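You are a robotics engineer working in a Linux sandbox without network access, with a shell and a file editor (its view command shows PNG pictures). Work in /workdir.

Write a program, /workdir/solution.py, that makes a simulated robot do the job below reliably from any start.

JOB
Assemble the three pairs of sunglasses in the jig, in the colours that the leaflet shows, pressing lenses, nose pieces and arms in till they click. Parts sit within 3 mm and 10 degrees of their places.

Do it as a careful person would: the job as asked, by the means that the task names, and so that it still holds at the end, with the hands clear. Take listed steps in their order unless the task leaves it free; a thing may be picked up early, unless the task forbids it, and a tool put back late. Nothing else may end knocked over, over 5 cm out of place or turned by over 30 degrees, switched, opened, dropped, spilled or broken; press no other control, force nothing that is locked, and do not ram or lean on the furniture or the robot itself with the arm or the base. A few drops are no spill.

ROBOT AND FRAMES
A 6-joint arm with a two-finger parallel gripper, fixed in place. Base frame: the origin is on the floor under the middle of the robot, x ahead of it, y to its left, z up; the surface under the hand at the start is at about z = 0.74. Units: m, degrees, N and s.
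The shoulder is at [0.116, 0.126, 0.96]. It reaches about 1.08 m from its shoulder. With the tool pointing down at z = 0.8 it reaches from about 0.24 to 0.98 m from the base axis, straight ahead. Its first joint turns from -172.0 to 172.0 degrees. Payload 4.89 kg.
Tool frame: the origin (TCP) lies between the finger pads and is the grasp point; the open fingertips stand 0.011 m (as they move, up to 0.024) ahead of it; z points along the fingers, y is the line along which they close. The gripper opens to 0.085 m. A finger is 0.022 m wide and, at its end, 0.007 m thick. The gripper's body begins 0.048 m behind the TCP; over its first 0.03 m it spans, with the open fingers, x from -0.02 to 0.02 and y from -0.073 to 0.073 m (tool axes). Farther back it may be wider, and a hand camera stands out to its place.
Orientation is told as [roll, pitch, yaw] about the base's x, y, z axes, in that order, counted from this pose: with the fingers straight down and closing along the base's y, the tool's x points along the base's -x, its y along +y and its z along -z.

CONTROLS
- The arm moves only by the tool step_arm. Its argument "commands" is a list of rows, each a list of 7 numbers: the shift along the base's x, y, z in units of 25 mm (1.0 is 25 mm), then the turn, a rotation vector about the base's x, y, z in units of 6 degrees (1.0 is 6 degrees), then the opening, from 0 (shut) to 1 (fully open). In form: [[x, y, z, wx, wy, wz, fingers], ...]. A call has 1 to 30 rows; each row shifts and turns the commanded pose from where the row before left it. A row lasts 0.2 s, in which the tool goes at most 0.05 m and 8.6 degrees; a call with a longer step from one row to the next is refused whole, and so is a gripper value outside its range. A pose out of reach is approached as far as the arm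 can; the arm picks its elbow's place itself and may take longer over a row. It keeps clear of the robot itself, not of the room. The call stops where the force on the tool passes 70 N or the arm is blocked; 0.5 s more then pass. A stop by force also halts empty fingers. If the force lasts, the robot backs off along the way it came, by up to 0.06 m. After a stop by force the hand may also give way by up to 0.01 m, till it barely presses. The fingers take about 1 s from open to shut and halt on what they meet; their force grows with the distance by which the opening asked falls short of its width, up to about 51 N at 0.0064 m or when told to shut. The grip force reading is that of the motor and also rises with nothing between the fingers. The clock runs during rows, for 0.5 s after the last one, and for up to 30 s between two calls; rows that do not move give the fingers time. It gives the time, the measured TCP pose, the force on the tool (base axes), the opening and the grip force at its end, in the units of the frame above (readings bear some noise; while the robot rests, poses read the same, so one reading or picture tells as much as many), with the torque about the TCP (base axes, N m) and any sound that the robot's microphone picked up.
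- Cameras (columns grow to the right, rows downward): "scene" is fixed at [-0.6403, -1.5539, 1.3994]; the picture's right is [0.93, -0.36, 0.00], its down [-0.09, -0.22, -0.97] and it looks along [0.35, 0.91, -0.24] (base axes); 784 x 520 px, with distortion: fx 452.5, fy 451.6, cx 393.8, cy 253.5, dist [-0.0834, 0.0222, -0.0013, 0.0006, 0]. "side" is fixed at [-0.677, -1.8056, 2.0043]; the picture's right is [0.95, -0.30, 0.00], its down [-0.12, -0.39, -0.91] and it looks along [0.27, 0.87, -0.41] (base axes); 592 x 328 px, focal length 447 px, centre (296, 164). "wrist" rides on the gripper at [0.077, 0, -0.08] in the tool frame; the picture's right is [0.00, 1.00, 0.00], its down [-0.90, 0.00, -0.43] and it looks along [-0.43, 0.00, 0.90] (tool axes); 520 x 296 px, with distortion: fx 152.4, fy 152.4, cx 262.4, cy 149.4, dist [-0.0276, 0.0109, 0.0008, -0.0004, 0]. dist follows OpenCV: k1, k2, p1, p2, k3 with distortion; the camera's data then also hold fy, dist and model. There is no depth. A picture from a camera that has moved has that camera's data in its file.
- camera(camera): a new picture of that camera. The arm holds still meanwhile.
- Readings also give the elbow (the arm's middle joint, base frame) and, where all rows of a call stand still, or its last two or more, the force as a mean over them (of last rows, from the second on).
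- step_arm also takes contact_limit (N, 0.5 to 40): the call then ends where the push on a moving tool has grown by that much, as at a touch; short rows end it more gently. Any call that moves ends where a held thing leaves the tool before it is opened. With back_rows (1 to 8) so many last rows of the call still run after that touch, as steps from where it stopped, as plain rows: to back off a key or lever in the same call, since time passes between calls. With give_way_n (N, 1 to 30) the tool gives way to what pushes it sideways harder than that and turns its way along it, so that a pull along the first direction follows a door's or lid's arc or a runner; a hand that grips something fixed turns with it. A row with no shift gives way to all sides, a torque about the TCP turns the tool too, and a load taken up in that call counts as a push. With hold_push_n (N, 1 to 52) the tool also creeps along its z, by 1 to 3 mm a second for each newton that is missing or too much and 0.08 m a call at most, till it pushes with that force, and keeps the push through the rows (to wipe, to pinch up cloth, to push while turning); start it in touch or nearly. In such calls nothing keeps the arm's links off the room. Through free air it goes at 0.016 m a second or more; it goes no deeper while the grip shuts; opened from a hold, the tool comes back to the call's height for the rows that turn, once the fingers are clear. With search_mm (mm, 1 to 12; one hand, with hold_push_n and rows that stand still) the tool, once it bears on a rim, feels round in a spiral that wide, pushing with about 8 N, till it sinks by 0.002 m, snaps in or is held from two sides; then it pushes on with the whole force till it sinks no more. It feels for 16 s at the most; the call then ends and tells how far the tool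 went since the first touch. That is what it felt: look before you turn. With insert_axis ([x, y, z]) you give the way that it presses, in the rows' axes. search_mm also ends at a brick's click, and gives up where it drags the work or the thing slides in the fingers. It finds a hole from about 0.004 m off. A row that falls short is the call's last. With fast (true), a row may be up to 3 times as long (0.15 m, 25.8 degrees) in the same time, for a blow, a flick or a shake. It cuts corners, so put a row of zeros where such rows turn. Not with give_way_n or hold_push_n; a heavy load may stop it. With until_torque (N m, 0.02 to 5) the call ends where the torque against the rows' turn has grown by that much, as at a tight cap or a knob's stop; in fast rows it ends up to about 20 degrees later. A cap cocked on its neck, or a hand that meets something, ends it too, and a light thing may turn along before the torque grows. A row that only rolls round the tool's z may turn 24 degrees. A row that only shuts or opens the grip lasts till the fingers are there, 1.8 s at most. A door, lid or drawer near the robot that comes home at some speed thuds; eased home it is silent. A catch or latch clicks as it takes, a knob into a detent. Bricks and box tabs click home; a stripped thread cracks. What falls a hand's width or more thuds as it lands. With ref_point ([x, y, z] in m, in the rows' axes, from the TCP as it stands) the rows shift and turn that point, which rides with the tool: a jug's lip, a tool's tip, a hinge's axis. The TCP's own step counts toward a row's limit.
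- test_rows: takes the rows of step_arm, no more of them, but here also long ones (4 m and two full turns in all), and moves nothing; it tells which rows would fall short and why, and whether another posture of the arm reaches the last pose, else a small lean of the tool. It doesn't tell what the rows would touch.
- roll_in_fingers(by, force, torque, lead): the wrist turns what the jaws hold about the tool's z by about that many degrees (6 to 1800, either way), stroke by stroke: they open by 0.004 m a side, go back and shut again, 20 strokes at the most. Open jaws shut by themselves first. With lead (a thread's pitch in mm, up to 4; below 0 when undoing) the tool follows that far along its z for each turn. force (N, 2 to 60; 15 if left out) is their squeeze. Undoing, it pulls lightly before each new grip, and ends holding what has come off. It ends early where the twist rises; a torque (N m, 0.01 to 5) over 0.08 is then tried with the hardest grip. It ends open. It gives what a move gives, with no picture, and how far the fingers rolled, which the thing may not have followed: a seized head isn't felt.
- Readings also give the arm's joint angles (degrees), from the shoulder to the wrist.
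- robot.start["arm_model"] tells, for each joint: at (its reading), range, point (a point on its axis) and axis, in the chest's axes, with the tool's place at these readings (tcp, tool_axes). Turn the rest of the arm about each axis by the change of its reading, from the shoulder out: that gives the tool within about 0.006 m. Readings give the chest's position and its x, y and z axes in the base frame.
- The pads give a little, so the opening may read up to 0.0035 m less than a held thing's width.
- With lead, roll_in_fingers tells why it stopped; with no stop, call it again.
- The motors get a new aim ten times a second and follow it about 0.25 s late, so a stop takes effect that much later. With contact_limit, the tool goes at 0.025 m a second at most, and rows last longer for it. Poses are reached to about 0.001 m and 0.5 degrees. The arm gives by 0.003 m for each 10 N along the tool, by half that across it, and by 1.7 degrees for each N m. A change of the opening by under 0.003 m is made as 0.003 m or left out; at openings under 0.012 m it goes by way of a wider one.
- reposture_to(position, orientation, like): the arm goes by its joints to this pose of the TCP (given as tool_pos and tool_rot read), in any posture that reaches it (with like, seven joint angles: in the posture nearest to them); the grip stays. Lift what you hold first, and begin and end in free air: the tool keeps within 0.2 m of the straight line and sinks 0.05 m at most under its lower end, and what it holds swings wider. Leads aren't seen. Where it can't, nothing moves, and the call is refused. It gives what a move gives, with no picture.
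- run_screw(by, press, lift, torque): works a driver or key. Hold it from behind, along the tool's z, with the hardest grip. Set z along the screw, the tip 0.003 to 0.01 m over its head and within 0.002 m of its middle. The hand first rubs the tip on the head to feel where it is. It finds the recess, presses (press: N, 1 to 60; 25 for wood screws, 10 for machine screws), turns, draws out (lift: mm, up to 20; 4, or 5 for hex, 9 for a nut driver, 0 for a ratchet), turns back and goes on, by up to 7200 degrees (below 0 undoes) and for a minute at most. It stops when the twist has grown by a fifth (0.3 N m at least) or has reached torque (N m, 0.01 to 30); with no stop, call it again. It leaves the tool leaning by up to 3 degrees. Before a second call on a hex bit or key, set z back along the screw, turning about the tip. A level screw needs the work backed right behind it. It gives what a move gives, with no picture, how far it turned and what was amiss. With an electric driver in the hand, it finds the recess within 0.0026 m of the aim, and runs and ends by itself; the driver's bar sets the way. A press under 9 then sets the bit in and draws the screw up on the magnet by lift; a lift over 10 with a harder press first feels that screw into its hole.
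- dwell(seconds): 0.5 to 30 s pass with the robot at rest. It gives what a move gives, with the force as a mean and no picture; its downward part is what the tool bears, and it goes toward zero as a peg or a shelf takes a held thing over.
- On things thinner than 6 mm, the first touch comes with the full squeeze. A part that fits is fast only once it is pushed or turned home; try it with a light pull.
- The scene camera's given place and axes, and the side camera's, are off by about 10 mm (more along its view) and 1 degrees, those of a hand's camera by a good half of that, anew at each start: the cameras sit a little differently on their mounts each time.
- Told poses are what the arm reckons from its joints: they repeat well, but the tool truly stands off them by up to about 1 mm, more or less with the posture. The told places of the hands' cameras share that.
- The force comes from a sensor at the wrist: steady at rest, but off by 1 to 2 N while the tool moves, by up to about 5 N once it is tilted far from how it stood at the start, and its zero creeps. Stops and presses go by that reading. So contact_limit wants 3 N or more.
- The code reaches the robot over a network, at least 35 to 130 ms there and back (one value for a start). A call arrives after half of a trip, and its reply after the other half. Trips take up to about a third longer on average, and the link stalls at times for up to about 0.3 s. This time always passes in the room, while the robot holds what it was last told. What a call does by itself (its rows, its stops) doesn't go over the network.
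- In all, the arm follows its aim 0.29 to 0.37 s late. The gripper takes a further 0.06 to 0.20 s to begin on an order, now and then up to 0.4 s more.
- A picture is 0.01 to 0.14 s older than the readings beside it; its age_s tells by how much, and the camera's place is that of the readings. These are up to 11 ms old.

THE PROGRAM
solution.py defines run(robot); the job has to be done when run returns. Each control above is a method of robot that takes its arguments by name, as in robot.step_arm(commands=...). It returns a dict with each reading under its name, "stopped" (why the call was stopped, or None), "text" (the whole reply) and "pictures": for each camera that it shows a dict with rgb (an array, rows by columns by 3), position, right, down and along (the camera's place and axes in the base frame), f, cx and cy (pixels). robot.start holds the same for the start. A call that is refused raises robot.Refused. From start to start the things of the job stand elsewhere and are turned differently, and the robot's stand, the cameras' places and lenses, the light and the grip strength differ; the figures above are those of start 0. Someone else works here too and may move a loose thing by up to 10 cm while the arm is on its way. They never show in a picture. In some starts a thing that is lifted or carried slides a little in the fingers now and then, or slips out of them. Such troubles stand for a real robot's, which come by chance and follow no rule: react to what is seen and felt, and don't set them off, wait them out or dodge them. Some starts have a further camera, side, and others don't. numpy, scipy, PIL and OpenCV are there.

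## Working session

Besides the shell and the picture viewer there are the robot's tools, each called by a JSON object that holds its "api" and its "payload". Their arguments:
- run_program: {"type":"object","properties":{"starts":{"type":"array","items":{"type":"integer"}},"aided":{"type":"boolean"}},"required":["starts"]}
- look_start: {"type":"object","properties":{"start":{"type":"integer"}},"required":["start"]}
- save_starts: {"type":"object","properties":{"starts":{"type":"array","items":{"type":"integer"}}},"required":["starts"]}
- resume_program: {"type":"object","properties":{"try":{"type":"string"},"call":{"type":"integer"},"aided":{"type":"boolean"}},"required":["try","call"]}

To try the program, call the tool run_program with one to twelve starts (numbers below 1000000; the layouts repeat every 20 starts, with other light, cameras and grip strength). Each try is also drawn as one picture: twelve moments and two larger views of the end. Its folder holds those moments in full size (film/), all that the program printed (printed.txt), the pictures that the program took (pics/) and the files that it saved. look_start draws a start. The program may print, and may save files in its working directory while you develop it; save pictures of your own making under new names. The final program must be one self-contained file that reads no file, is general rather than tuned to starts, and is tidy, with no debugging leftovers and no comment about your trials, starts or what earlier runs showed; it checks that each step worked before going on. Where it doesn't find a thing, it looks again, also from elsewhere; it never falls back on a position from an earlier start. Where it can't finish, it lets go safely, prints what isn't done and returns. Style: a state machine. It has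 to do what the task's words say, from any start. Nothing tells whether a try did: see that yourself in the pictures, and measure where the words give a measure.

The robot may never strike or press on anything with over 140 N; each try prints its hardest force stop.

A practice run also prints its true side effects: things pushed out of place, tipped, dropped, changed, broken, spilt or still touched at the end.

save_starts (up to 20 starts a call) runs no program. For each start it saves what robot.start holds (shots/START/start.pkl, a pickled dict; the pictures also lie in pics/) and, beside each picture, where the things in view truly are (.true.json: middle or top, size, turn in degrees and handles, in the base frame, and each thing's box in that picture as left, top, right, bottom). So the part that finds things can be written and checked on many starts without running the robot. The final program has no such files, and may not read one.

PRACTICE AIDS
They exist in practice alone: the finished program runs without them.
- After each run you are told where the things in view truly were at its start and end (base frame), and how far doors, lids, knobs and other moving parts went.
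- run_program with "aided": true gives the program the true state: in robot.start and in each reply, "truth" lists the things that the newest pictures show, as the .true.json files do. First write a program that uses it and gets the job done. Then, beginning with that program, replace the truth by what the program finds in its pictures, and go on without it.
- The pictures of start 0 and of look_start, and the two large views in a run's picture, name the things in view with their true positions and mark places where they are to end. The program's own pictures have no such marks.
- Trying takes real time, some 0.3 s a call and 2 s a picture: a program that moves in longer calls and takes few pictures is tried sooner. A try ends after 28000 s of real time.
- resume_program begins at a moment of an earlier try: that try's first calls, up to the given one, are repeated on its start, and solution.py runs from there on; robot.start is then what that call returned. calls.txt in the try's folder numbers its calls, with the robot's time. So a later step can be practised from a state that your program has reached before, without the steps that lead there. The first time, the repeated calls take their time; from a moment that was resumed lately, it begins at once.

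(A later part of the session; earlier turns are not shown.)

{"api": "run_program", "payload": {"starts": [200,201,202,203,204,205,206,207,208,209,210,211]}}

```text
start 200: the program ran to its end; ended at 1307 s after 822 calls; force stops 0; side effects: none; picture: runs/058_start200/film.png
truly, at the start (base frame, m): black frame middle [0.517, 0.097, 0.747], turned -91.0 degrees; red frame middle [0.656, 0.113, 0.747], turned 25.0 degrees; white frame middle [0.851, 0.084, 0.747], turned 99.0 degrees; green lens middle [0.646, -0.309, 0.749], turned -90.0 degrees; green lens middle [0.702, -0.393, 0.763], turned -93.0 degrees; brown lens middle [0.616, -0.396, 0.763], turned -97.0 degrees; brown lens middle [0.785, -0.323, 0.763], turned -90.0 degrees; blue lens middle [0.708, -0.316, 0.763], turned -98.0 degrees; blue lens middle [0.789, -0.389, 0.763], turned -88.0 degrees; nose piece middle [0.629, 0.316, 0.745], turned 172.0 degrees; nose piece middle [0.61, 0.367, 0.745], turned -48.0 degrees; nose piece middle [0.862, -0.021, 0.745], turned 60.0 degrees; black arm middle [0.76, -0.511, 0.814], turned 0.0 degrees; black arm middle [0.64, -0.511, 0.814], turned 0.0 degrees; red arm middle [0.6, -0.511, 0.814], turned 0.0 degrees; red arm middle [0.72, -0.511, 0.814], turned 0.0 degrees
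truly, at the end (base frame, m): black frame middle [0.79, -0.12, 0.757], turned -91.0 degrees; red frame middle [0.705, -0.121, 0.757], turned -90.0 degrees; white frame middle [0.62, -0.12, 0.757], turned -91.0 degrees; green lens middle [0.789, -0.154, 0.754], turned -89.0 degrees; green lens middle [0.791, -0.086, 0.754], turned -90.0 degrees; brown lens middle [0.705, -0.155, 0.754], turned -90.0 degrees; brown lens middle [0.705, -0.087, 0.754], turned -89.0 degrees; blue lens middle [0.621, -0.086, 0.754], turned -91.0 degrees; blue lens middle [0.62, -0.154, 0.754], turned -91.0 degrees; nose piece middle [0.623, -0.12, 0.76], turned -91.0 degrees; nose piece middle [0.708, -0.121, 0.76], turned -90.0 degrees; nose piece middle [0.793, -0.12, 0.76], turned -91.0 degrees; black arm middle [0.789, -0.187, 0.823], turned -91.0 degrees; black arm middle [0.791, -0.053, 0.823], turned -90.0 degrees; red arm middle [0.705, -0.054, 0.823], turned -90.0 degrees; red arm middle [0.704, -0.188, 0.823], turned -91.0 degrees
All three pairs are assembled.

start 201: the program ran to its end; ended at 1595 s after 1028 calls; force stops 1, the hardest at 70 N; side effects: none; picture: runs/058_start201/film.png
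truly, at the start (base frame, m): black frame middle [0.696, 0.134, 0.747], turned -93.0 degrees; red frame middle [0.588, 0.257, 0.747], turned 52.0 degrees; white frame middle [0.924, 0.1, 0.747], turned 21.0 degrees; green lens middle [0.665, -0.273, 0.763], turned -90.0 degrees; green lens middle [0.75, -0.338, 0.763], turned -90.0 degrees; brown lens middle [0.658, -0.349, 0.763], turned -89.0 degrees; brown lens middle [0.83, -0.26, 0.762], turned -91.0 degrees; blue lens middle [0.75, -0.273, 0.763], turned -90.0 degrees; blue lens middle [0.835, -0.344, 0.763], turned -96.0 degrees; nose piece middle [0.78, 0.107, 0.745], turned -4.0 degrees; nose piece middle [0.577, 0.113, 0.745], turned 56.0 degrees; nose piece middle [0.794, 0.272, 0.745], turned 122.0 degrees; black arm middle [0.81, -0.461, 0.814], turned 0.0 degrees; black arm middle [0.69, -0.461, 0.814], turned 0.0 degrees; red arm middle [0.65, -0.461, 0.814], turned 0.0 degrees; red arm middle [0.77, -0.461, 0.814], turned 0.0 degrees
truly, at the end (base frame, m): black frame middle [0.84, -0.071, 0.757], turned -89.0 degrees; red frame middle [0.755, -0.071, 0.757], turned -90.0 degrees; white frame middle [0.67, -0.07, 0.757], turned -89.0 degrees; green lens middle [0.839, -0.037, 0.754], turned -88.0 degrees; green lens middle [0.841, -0.105, 0.754], turned -87.0 degrees; brown lens middle [0.755, -0.105, 0.754], turned -89.0 degrees; brown lens middle [0.755, -0.037, 0.754], turned -89.0 degrees; blue lens middle [0.67, -0.104, 0.754], turned -89.0 degrees; blue lens middle [0.67, -0.036, 0.754], turned -90.0 degrees; nose piece middle [0.673, -0.07, 0.76], turned -90.0 degrees; nose piece middle [0.843, -0.071, 0.76], turned -88.0 degrees; nose piece middle [0.758, -0.07, 0.76], turned -91.0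 degrees; black arm middle [0.841, -0.137, 0.823], turned -89.0 degrees; black arm middle [0.839, -0.004, 0.823], turned -89.0 degrees; red arm middle [0.755, -0.004, 0.823], turned -90.0 degrees; red arm middle [0.754, -0.137, 0.823], turned -90.0 degrees
black frame of pair 3: a move was stopped: stopped in row 6: the held thing left the tool; the commanded pose is now the measured one
black frame of pair 3: it slipped out of the fingers
black arm of pair 3: a move was stopped: stopped in row 7: the held thing left the tool; the commanded pose is now the measured one
All three pairs are assembled.

start 202: the program ran to its end; ended at 1497 s after 916 calls; force stops 0; side effects: none; picture: runs/058_start202/film.png
truly, at the start (base frame, m): black frame middle [0.628, 0.308, 0.747], turned 70.0 degrees; red frame middle [0.541, 0.155, 0.747], turned -34.0 degrees; white frame middle [0.984, 0.244, 0.747], turned -95.0 degrees; green lens middle [0.609, -0.26, 0.762], turned -94.0 degrees; green lens middle [0.7, -0.337, 0.763], turned -90.0 degrees; brown lens middle [0.615, -0.327, 0.763], turned -85.0 degrees; brown lens middle [0.783, -0.26, 0.763], turned -86.0 degrees; blue lens middle [0.691, -0.264, 0.763], turned -98.0 degrees; blue lens middle [0.781, -0.34, 0.763], turned -93.0 degrees; nose piece middle [0.549, 0.062, 0.745], turned 158.0 degrees; nose piece middle [0.644, 0.138, 0.745], turned -162.0 degrees; nose piece middle [0.829, 0.073, 0.745], turned 83.0 degrees; black arm middle [0.76, -0.461, 0.814], turned 0.0 degrees; black arm middle [0.64, -0.461, 0.814], turned 0.0 degrees; red arm middle [0.6, -0.461, 0.814], turned 0.0 degrees; red arm middle [0.72, -0.461, 0.814], turned 0.0 degrees
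truly, at the end (base frame, m): black frame middle [0.79, -0.071, 0.757], turned -89.0 degrees; red frame middle [0.704, -0.071, 0.757], turned -90.0 degrees; white frame middle [0.62, -0.07, 0.757], turned -91.0 degrees; green lens middle [0.791, -0.105, 0.754], turned -89.0 degrees; green lens middle [0.79, -0.037, 0.754], turned -87.0 degrees; brown lens middle [0.704, -0.037, 0.754], turned -89.0 degrees; brown lens middle [0.704, -0.105, 0.754], turned -88.0 degrees; blue lens middle [0.619, -0.104, 0.754], turned -90.0 degrees; blue lens middle [0.621, -0.036, 0.754], turned -92.0 degrees; nose piece middle [0.623, -0.07, 0.76], turned -92.0 degrees; nose piece middle [0.707, -0.071, 0.76], turned -90.0 degrees; nose piece middle [0.793, -0.071, 0.76], turned -86.0 degrees; black arm middle [0.791, -0.137, 0.823], turned -90.0 degrees; black arm middle [0.789, -0.004, 0.823], turned -88.0 degrees; red arm middle [0.704, -0.004, 0.823], turned -89.0 degrees; red arm middle [0.704, -0.137, 0.823], turned -90.0 degrees
All three pairs are assembled.

start 203: the program ran to its end; ended at 1397 s after 864 calls; force stops 0; side effects: none; picture: runs/058_start203/film.png
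truly, at the start (base frame, m): black frame middle [0.442, 0.058, 0.747], turned 83.0 degrees; red frame middle [0.472, 0.329, 0.747], turned -111.0 degrees; white frame middle [0.669, 0.241, 0.747], turned -104.0 degrees; green lens middle [0.517, -0.263, 0.763], turned -93.0 degrees; green lens middle [0.625, -0.346, 0.757], turned -85.0 degrees; brown lens middle [0.52, -0.342, 0.763], turned -79.0 degrees; brown lens middle [0.68, -0.26, 0.763], turned -86.0 degrees; blue lens middle [0.603, -0.27, 0.763], turned -82.0 degrees; blue lens middle [0.685, -0.338, 0.763], turned -90.0 degrees; nose piece middle [0.731, 0.044, 0.745], turned -27.0 degrees; nose piece middle [0.541, 0.162, 0.745], turned -157.0 degrees; nose piece middle [0.599, 0.079, 0.745], turned 55.0 degrees; black arm middle [0.66, -0.461, 0.814], turned 0.0 degrees; black arm middle [0.54, -0.461, 0.814], turned 0.0 degrees; red arm middle [0.5, -0.461, 0.814], turned 0.0 degrees; red arm middle [0.62, -0.461, 0.814], turned 0.0 degrees
truly, at the end (base frame, m): black frame middle [0.689, -0.071, 0.757], turned -90.0 degrees; red frame middle [0.605, -0.07, 0.757], turned -89.0 degrees; white frame middle [0.52, -0.071, 0.757], turned -90.0 degrees; green lens middle [0.69, -0.037, 0.754], turned -89.0 degrees; green lens middle [0.689, -0.105, 0.754], turned -88.0 degrees; brown lens middle [0.604, -0.036, 0.754], turned -88.0 degrees; brown lens middle [0.606, -0.104, 0.754], turned -89.0 degrees; blue lens middle [0.52, -0.105, 0.754], turned -89.0 degrees; blue lens middle [0.52, -0.037, 0.754], turned -90.0 degrees; nose piece middle [0.692, -0.071, 0.76], turned -90.0 degrees; nose piece middle [0.523, -0.071, 0.76], turned -90.0 degrees; nose piece middle [0.608, -0.07, 0.76], turned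 -85.0 degrees; black arm middle [0.689, -0.138, 0.823], turned -89.0 degrees; black arm middle [0.69, -0.004, 0.823], turned -89.0 degrees; red arm middle [0.604, -0.003, 0.823], turned -90.0 degrees; red arm middle [0.606, -0.137, 0.823], turned -89.0 degrees
All three pairs are assembled.

start 204: the program ran to its end; ended at 1411 s after 922 calls; force stops 1, the hardest at 70 N; side effects: none; picture: runs/058_start204/film.png
truly, at the start (base frame, m): black frame middle [0.597, 0.203, 0.747], turned -89.0 degrees; red frame middle [0.503, 0.426, 0.747], turned -90.0 degrees; white frame middle [0.677, 0.093, 0.747], turned -87.0 degrees; green lens middle [0.544, -0.268, 0.756], turned -95.0 degrees; green lens middle [0.6, -0.337, 0.763], turned -90.0 degrees; brown lens middle [0.512, -0.337, 0.763], turned -83.0 degrees; brown lens middle [0.69, -0.265, 0.763], turned -92.0 degrees; blue lens middle [0.603, -0.264, 0.763], turned -83.0 degrees; blue lens middle [0.69, -0.344, 0.763], turned -86.0 degrees; nose piece middle [0.411, -0.047, 0.745], turned -59.0 degrees; nose piece middle [0.412, 0.282, 0.745], turned -100.0 degrees; nose piece middle [0.493, 0.228, 0.745], turned 33.0 degrees; black arm middle [0.66, -0.461, 0.814], turned 0.0 degrees; black arm middle [0.54, -0.461, 0.814], turned 0.0 degrees; red arm middle [0.5, -0.461, 0.814], turned 0.0 degrees; red arm middle [0.62, -0.461, 0.814], turned 0.0 degrees
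truly, at the end (base frame, m): black frame middle [0.69, -0.069, 0.757], turned -91.0 degrees; red frame middle [0.604, -0.07, 0.757], turned -90.0 degrees; white frame middle [0.519, -0.07, 0.757], turned -90.0 degrees; green lens middle [0.689, -0.103, 0.754], turned -90.0 degrees; green lens middle [0.69, -0.035, 0.754], turned -90.0 degrees; brown lens middle [0.604, -0.104, 0.754], turned -88.0 degrees; brown lens middle [0.604, -0.036, 0.754], turned -90.0 degrees; blue lens middle [0.519, -0.104, 0.754], turned -88.0 degrees; blue lens middle [0.519, -0.036, 0.754], turned -90.0 degrees; nose piece middle [0.693, -0.069, 0.76], turned -91.0 degrees; nose piece middle [0.522, -0.07, 0.76], turned -88.0 degrees; nose piece middle [0.607, -0.07, 0.76], turned -89.0 degrees; black arm middle [0.689, -0.136, 0.823], turned -90.0 degrees; black arm middle [0.691, -0.003, 0.823], turned -91.0 degrees; red arm middle [0.604, -0.003, 0.823], turned -89.0 degrees; red arm middle [0.604, -0.137, 0.823], turned -90.0 degrees
All three pairs are assembled.

start 205: the program ran to its end; ended at 1657 s after 1078 calls; force stops 0; side effects: none; picture: runs/058_start205/film.png
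truly, at the start (base frame, m): black frame middle [0.683, 0.015, 0.747], turned 19.0 degrees; red frame middle [0.518, 0.094, 0.747], turned -84.0 degrees; white frame middle [0.663, 0.339, 0.747], turned -137.0 degrees; green lens middle [0.612, -0.321, 0.763], turned -92.0 degrees; green lens middle [0.705, -0.395, 0.763], turned -86.0 degrees; brown lens middle [0.647, -0.395, 0.749], turned -98.0 degrees; brown lens middle [0.792, -0.311, 0.762], turned -82.0 degrees; blue lens middle [0.696, -0.314, 0.763], turned -87.0 degrees; blue lens middle [0.781, -0.392, 0.763], turned -98.0 degrees; nose piece middle [0.725, 0.183, 0.745], turned -45.0 degrees; nose piece middle [0.714, 0.137, 0.745], turned -130.0 degrees; nose piece middle [0.821, -0.001, 0.745], turned -43.0 degrees; black arm middle [0.76, -0.511, 0.814], turned 0.0 degrees; black arm middle [0.64, -0.511, 0.814], turned 0.0 degrees; red arm middle [0.6, -0.511, 0.814], turned 0.0 degrees; red arm middle [0.72, -0.511, 0.814], turned 0.0 degrees
truly, at the end (base frame, m): black frame middle [0.789, -0.119, 0.757], turned -90.0 degrees; red frame middle [0.704, -0.119, 0.757], turned -90.0 degrees; white frame middle [0.62, -0.119, 0.757], turned -91.0 degrees; green lens middle [0.789, -0.153, 0.754], turned -89.0 degrees; green lens middle [0.789, -0.085, 0.754], turned -89.0 degrees; brown lens middle [0.704, -0.085, 0.754], turned -90.0 degrees; brown lens middle [0.704, -0.153, 0.754], turned -90.0 degrees; blue lens middle [0.619, -0.153, 0.754], turned -90.0 degrees; blue lens middle [0.62, -0.085, 0.754], turned -91.0 degrees; nose piece middle [0.707, -0.119, 0.76], turned -90.0 degrees; nose piece middle [0.623, -0.12, 0.76], turned -87.0 degrees; nose piece middle [0.792, -0.119,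 0.76], turned -90.0 degrees; black arm middle [0.789, -0.186, 0.823], turned -89.0 degrees; black arm middle [0.789, -0.052, 0.823], turned -90.0 degrees; red arm middle [0.704, -0.053, 0.823], turned -90.0 degrees; red arm middle [0.704, -0.186, 0.823], turned -89.0 degrees
red arm of pair 2: a move was stopped: stopped in row 5: the held thing left the tool; the commanded pose is now the measured one
red arm of pair 2: a move was stopped: stopped in row 14: the held thing left the tool; the commanded pose is now the measured one
black arm of pair 3: a move was stopped: stopped in row 6: the held thing left the tool; the commanded pose is now the measured one
All three pairs are assembled.

start 206: the program ran to its end; ended at 1294 s after 855 calls; force stops 2, the hardest at 70 N; side effects: none; picture: runs/058_start206/film.png
truly, at the start (base frame, m): black frame middle [0.655, 0.101, 0.747], turned -124.0 degrees; red frame middle [0.511, 0.16, 0.747], turned 112.0 degrees; white frame middle [0.72, 0.293, 0.747], turned 77.0 degrees; green lens middle [0.543, -0.314, 0.756], turned -85.0 degrees; green lens middle [0.607, -0.399, 0.763], turned -100.0 degrees; brown lens middle [0.515, -0.388, 0.763], turned -90.0 degrees; brown lens middle [0.685, -0.313, 0.763], turned -98.0 degrees; blue lens middle [0.6, -0.323, 0.763], turned -90.0 degrees; blue lens middle [0.686, -0.392, 0.763], turned -87.0 degrees; nose piece middle [0.562, 0.358, 0.745], turned 18.0 degrees; nose piece middle [0.65, 0.263, 0.745], turned -170.0 degrees; nose piece middle [0.582, 0.268, 0.745], turned 55.0 degrees; black arm middle [0.66, -0.511, 0.814], turned 0.0 degrees; black arm middle [0.54, -0.511, 0.814], turned 0.0 degrees; red arm middle [0.5, -0.511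, 0.814], turned 0.0 degrees; red arm middle [0.62, -0.511, 0.814], turned 0.0 degrees
truly, at the end (base frame, m): black frame middle [0.689, -0.121, 0.757], turned -90.0 degrees; red frame middle [0.604, -0.121, 0.757], turned -90.0 degrees; white frame middle [0.52, -0.12, 0.757], turned -91.0 degrees; green lens middle [0.689, -0.087, 0.754], turned -88.0 degrees; green lens middle [0.689, -0.155, 0.754], turned -90.0 degrees; brown lens middle [0.605, -0.155, 0.754], turned -89.0 degrees; brown lens middle [0.604, -0.087, 0.754], turned -90.0 degrees; blue lens middle [0.52, -0.154, 0.754], turned -90.0 degrees; blue lens middle [0.521, -0.086, 0.754], turned -88.0 degrees; nose piece middle [0.692, -0.121, 0.76], turned -91.0 degrees; nose piece middle [0.523, -0.12, 0.76], turned -90.0 degrees; nose piece middle [0.607, -0.121, 0.76], turned -90.0 degrees; black arm middle [0.689, -0.188, 0.823], turned -90.0 degrees; black arm middle [0.689, -0.054, 0.823], turned -90.0 degrees; red arm middle [0.604, -0.054, 0.823], turned -89.0 degrees; red arm middle [0.605, -0.188, 0.823], turned -90.0 degrees
All three pairs are assembled.

start 207: the program ran to its end; ended at 2156 s after 1239 calls; force stops 0; side effects: none; picture: runs/058_start207/film.png
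truly, at the start (base frame, m): black frame middle [0.877, -0.033, 0.747], turned -101.0 degrees; red frame middle [0.571, 0.501, 0.747], turned -176.0 degrees; white frame middle [0.834, 0.217, 0.747], turned -9.0 degrees; green lens middle [0.596, -0.21, 0.749], turned -91.0 degrees; green lens middle [0.649, -0.293, 0.763], turned -102.0 degrees; brown lens middle [0.572, -0.282, 0.763], turned -106.0 degrees; brown lens middle [0.713, -0.215, 0.758], turned -89.0 degrees; blue lens middle [0.65, -0.222, 0.763], turned -90.0 degrees; blue lens middle [0.735, -0.288, 0.763], turned -90.0 degrees; nose piece middle [0.644, 0.143, 0.745], turned 55.0 degrees; nose piece middle [0.558, 0.246, 0.745], turned -16.0 degrees; nose piece middle [0.755, 0.32, 0.745], turned 56.0 degrees; black arm middle [0.71, -0.411, 0.814], turned 0.0 degrees; black arm middle [0.59, -0.411, 0.814], turned 0.0 degrees; red arm middle [0.55, -0.411, 0.814], turned 0.0 degrees; red arm middle [0.67, -0.411, 0.814], turned 0.0 degrees
truly, at the end (base frame, m): black frame middle [0.74, -0.021, 0.757], turned -91.0 degrees; red frame middle [0.654, -0.021, 0.757], turned -90.0 degrees; white frame middle [0.57, -0.021, 0.757], turned -90.0 degrees; green lens middle [0.74, 0.013, 0.754], turned -91.0 degrees; green lens middle [0.739, -0.055, 0.754], turned -90.0 degrees; brown lens middle [0.654, 0.013, 0.754], turned -90.0 degrees; brown lens middle [0.655, -0.055, 0.754], turned -89.0 degrees; blue lens middle [0.57, 0.013, 0.754], turned -88.0 degrees; blue lens middle [0.57, -0.055, 0.754], turned -89.0 degrees; nose piece middle [0.743, -0.021, 0.76], turned -90.0 degrees; nose piece middle [0.573, -0.021, 0.76], turned -90.0 degrees; nose piece middle [0.657, -0.021, 0.76],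 turned -89.0 degrees; black arm middle [0.739, -0.087, 0.823], turned -90.0 degrees; black arm middle [0.74, 0.046, 0.823], turned -91.0 degrees; red arm middle [0.654, 0.046, 0.823], turned -90.0 degrees; red arm middle [0.655, -0.087, 0.823], turned -90.0 degrees
nose piece of pair 2: it slipped out of the fingers
nose piece of pair 1: it slipped out of the fingers
red arm of pair 2: a move was stopped: stopped in row 6: the held thing left the tool; the commanded pose is now the measured one
black arm of pair 3: a move was stopped: stopped in row 7: the held thing left the tool; the commanded pose is now the measured one
All three pairs are assembled.

start 208: the program ran to its end; ended at 1480 s after 927 calls; force stops 0; side effects: none; picture: runs/058_start208/film.png
truly, at the start (base frame, m): black frame middle [0.497, 0.307, 0.747], turned 87.0 degrees; red frame middle [0.438, 0.006, 0.747], turned 66.0 degrees; white frame middle [0.739, 0.17, 0.747], turned -171.0 degrees; green lens middle [0.515, -0.223, 0.763], turned -90.0 degrees; green lens middle [0.62, -0.298, 0.758], turned -93.0 degrees; brown lens middle [0.507, -0.299, 0.763], turned -90.0 degrees; brown lens middle [0.685, -0.223, 0.763], turned -90.0 degrees; blue lens middle [0.572, -0.218, 0.757], turned -81.0 degrees; blue lens middle [0.695, -0.298, 0.762], turned -97.0 degrees; nose piece middle [0.755, 0.309, 0.745], turned -171.0 degrees; nose piece middle [0.581, 0.342, 0.745], turned 77.0 degrees; nose piece middle [0.608, 0.165, 0.745], turned -176.0 degrees; black arm middle [0.66, -0.411, 0.814], turned 0.0 degrees; black arm middle [0.54, -0.411, 0.814], turned 0.0 degrees; red arm middle [0.5, -0.411, 0.814], turned 0.0 degrees; red arm middle [0.62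, -0.411, 0.814], turned 0.0 degrees
truly, at the end (base frame, m): black frame middle [0.689, -0.021, 0.757], turned -90.0 degrees; red frame middle [0.605, -0.02, 0.757], turned -90.0 degrees; white frame middle [0.52, -0.021, 0.757], turned -89.0 degrees; green lens middle [0.689, 0.013, 0.754], turned -90.0 degrees; green lens middle [0.689, -0.055, 0.754], turned -90.0 degrees; brown lens middle [0.605, -0.054, 0.754], turned -89.0 degrees; brown lens middle [0.605, 0.014, 0.754], turned -90.0 degrees; blue lens middle [0.519, 0.013, 0.754], turned -89.0 degrees; blue lens middle [0.52, -0.055, 0.754], turned -90.0 degrees; nose piece middle [0.608, -0.02, 0.76], turned -90.0 degrees; nose piece middle [0.523, -0.021, 0.76], turned -89.0 degrees; nose piece middle [0.692, -0.021, 0.76], turned -90.0 degrees; black arm middle [0.689, -0.088, 0.823], turned -90.0 degrees; black arm middle [0.689, 0.046, 0.823], turned -90.0 degrees; red arm middle [0.606, 0.046, 0.823], turned -90.0 degrees; red arm middle [0.605, -0.087, 0.823], turned -90.0 degrees
All three pairs are assembled.

start 209: the program ran to its end; ended at 1271 s after 884 calls; force stops 1, the hardest at 70 N; side effects: none; picture: runs/058_start209/film.png
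truly, at the start (base frame, m): black frame middle [0.583, -0.102, 0.747], turned -106.0 degrees; red frame middle [0.757, 0.083, 0.747], turned -71.0 degrees; white frame middle [0.704, 0.304, 0.747], turned -169.0 degrees; green lens middle [0.666, -0.314, 0.763], turned -100.0 degrees; green lens middle [0.75, -0.388, 0.763], turned -90.0 degrees; brown lens middle [0.671, -0.392, 0.763], turned -84.0 degrees; brown lens middle [0.835, -0.323, 0.763], turned -90.0 degrees; blue lens middle [0.75, -0.323, 0.763], turned -90.0 degrees; blue lens middle [0.835, -0.388, 0.763], turned -90.0 degrees; nose piece middle [0.662, 0.015, 0.745], turned 64.0 degrees; nose piece middle [0.621, 0.155, 0.745], turned 158.0 degrees; nose piece middle [0.79, 0.242, 0.745], turned -77.0 degrees; black arm middle [0.81, -0.511, 0.814], turned 0.0 degrees; black arm middle [0.69, -0.511, 0.814], turned 0.0 degrees; red arm middle [0.65, -0.511, 0.814], turned 0.0 degrees; red arm middle [0.77, -0.511, 0.814], turned 0.0 degrees
truly, at the end (base frame, m): black frame middle [0.839, -0.121, 0.757], turned -90.0 degrees; red frame middle [0.754, -0.121, 0.757], turned -90.0 degrees; white frame middle [0.67, -0.121, 0.757], turned -90.0 degrees; green lens middle [0.839, -0.087, 0.754], turned -92.0 degrees; green lens middle [0.839, -0.155, 0.754], turned -90.0 degrees; brown lens middle [0.754, -0.087, 0.754], turned -91.0 degrees; brown lens middle [0.754, -0.155, 0.754], turned -89.0 degrees; blue lens middle [0.67, -0.087, 0.754], turned -90.0 degrees; blue lens middle [0.67, -0.155, 0.754], turned -91.0 degrees; nose piece middle [0.842, -0.121, 0.76], turned -91.0 degrees; nose piece middle [0.757, -0.121, 0.76], turned -90.0 degrees; nose piece middle [0.673, -0.121, 0.76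], turned -90.0 degrees; black arm middle [0.84, -0.188, 0.823], turned -89.0 degrees; black arm middle [0.839, -0.054, 0.823], turned -89.0 degrees; red arm middle [0.754, -0.054, 0.823], turned -89.0 degrees; red arm middle [0.754, -0.188, 0.823], turned -89.0 degrees
All three pairs are assembled.

start 210: the program ran to its end; ended at 1405 s after 869 calls; force stops 0; side effects: none; picture: runs/058_start210/film.png
truly, at the start (base frame, m): black frame middle [0.77, 0.223, 0.747], turned -179.0 degrees; red frame middle [0.54, 0.039, 0.747], turned -150.0 degrees; white frame middle [0.714, 0.069, 0.747], turned 175.0 degrees; green lens middle [0.557, -0.364, 0.763], turned -84.0 degrees; green lens middle [0.655, -0.442, 0.763], turned -89.0 degrees; brown lens middle [0.595, -0.448, 0.749], turned -98.0 degrees; brown lens middle [0.735, -0.372, 0.763], turned -90.0 degrees; blue lens middle [0.649, -0.374, 0.763], turned -95.0 degrees; blue lens middle [0.735, -0.437, 0.763], turned -90.0 degrees; nose piece middle [0.612, 0.213, 0.745], turned -114.0 degrees; nose piece middle [0.462, 0.211, 0.745], turned -8.0 degrees; nose piece middle [0.515, 0.146, 0.745], turned 45.0 degrees; black arm middle [0.71, -0.561, 0.814], turned 0.0 degrees; black arm middle [0.59, -0.561, 0.814], turned 0.0 degrees; red arm middle [0.55, -0.561, 0.814], turned 0.0 degrees; red arm middle [0.67, -0.561, 0.814], turned 0.0 degrees
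truly, at the end (base frame, m): black frame middle [0.74, -0.171, 0.757], turned -91.0 degrees; red frame middle [0.655, -0.171, 0.757], turned -90.0 degrees; white frame middle [0.57, -0.171, 0.757], turned -90.0 degrees; green lens middle [0.739, -0.205, 0.754], turned -89.0 degrees; green lens middle [0.74, -0.137, 0.754], turned -90.0 degrees; brown lens middle [0.655, -0.137, 0.754], turned -89.0 degrees; brown lens middle [0.655, -0.205, 0.754], turned -93.0 degrees; blue lens middle [0.571, -0.205, 0.754], turned -87.0 degrees; blue lens middle [0.57, -0.137, 0.754], turned -89.0 degrees; nose piece middle [0.573, -0.171, 0.76], turned -89.0 degrees; nose piece middle [0.743, -0.171, 0.76], turned -91.0 degrees; nose piece middle [0.658, -0.171, 0.76], turned -90.0 degrees; black arm middle [0.739, -0.237, 0.823], turned -90.0 degrees; black arm middle [0.741, -0.104, 0.823], turned -90.0 degrees; red arm middle [0.656, -0.104, 0.823], turned -89.0 degrees; red arm middle [0.655, -0.237, 0.823], turned -90.0 degrees
All three pairs are assembled.

start 211: the program ran to its end; ended at 1522 s after 995 calls; force stops 0; side effects: none; picture: runs/058_start211/film.png
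truly, at the start (base frame, m): black frame middle [0.563, 0.101, 0.747], turned 165.0 degrees; red frame middle [0.552, 0.269, 0.747], turned -53.0 degrees; white frame middle [0.737, -0.027, 0.747], turned -161.0 degrees; green lens middle [0.515, -0.373, 0.763], turned -90.0 degrees; green lens middle [0.6, -0.438, 0.763], turned -90.0 degrees; brown lens middle [0.51, -0.444, 0.763], turned -93.0 degrees; brown lens middle [0.679, -0.363, 0.763], turned -84.0 degrees; blue lens middle [0.619, -0.361, 0.758], turned -85.0 degrees; blue lens middle [0.678, -0.445, 0.763], turned -91.0 degrees; nose piece middle [0.492, 0.021, 0.745], turned 149.0 degrees; nose piece middle [0.422, -0.099, 0.745], turned 65.0 degrees; nose piece middle [0.857, 0.044, 0.745], turned -52.0 degrees; black arm middle [0.66, -0.561, 0.814], turned 0.0 degrees; black arm middle [0.54, -0.561, 0.814], turned 0.0 degrees; red arm middle [0.5, -0.561, 0.814], turned 0.0 degrees; red arm middle [0.62, -0.561, 0.814], turned 0.0 degrees
truly, at the end (base frame, m): black frame middle [0.689, -0.171, 0.757], turned -90.0 degrees; red frame middle [0.605, -0.171, 0.757], turned -90.0 degrees; white frame middle [0.52, -0.171, 0.757], turned -91.0 degrees; green lens middle [0.689, -0.137, 0.754], turned -90.0 degrees; green lens middle [0.689, -0.205, 0.754], turned -88.0 degrees; brown lens middle [0.605, -0.137, 0.754], turned -90.0 degrees; brown lens middle [0.605, -0.205, 0.754], turned -90.0 degrees; blue lens middle [0.52, -0.205, 0.754], turned -89.0 degrees; blue lens middle [0.52, -0.137, 0.754], turned -90.0 degrees; nose piece middle [0.692, -0.171, 0.76], turned -89.0 degrees; nose piece middle [0.608, -0.171, 0.76], turned -88.0 degrees; nose piece middle [0.523, -0.171, 0.76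], turned -92.0 degrees; black arm middle [0.689, -0.238, 0.823], turned -90.0 degrees; black arm middle [0.689, -0.104, 0.823], turned -89.0 degrees; red arm middle [0.605, -0.104, 0.823], turned -88.0 degrees; red arm middle [0.605, -0.238, 0.823], turned -90.0 degrees
nose piece of pair 3: it doesn't lie in its seat
All three pairs are assembled.
```

```bash
cd /workdir && export OMP_NUM_THREADS=1 OPENBLAS_NUM_THREADS=1 PYTHONPATH=$PYTHONPATH:dev:. && cat dev/ends.py; ls runs/058_start200 runs/058_start200/film | head -40; python dev/ends.py '058*'
```

```text
import sys,glob,cv2,numpy as np
ims=[]
for g in sys.argv[1:]:
  for r in sorted(glob.glob('runs/'+g)):
    p=sorted(glob.glob(r+'/pics/*_wrist.png'),key=lambda s:int(s.split('/')[-1].split('_')[0]))
    import os
    k=-3 if os.path.exists(r+'/log.txt') else -2
    row=[cv2.imread(f)[20:270,130:390] for f in p[k:][:2]]
    im=cv2.resize(np.hstack(row),None,fx=1.25,fy=1.25,interpolation=cv2.INTER_CUBIC); cv2.putText(im,r[5:],(3,14),0,0.5,(0,255,255),1); ims.append(im)
while len(ims)%2: ims.append(ims[0]*0)
cv2.imwrite('v/a.png',np.vstack([np.hstack(ims[i:i+2]) for i in range(0,len(ims),2)]))
runs/058_start200:
calls.txt
film
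film.png
pics
printed.txt
solution.py

runs/058_start200/film:
00_0s.png
01_37s.png
02_93s.png
03_132s.png
04_199s.png
05_317s.png
06_442s.png
07_686s.png
08_802s.png
09_944s.png
10_1162s.png
11_1307s.png
```

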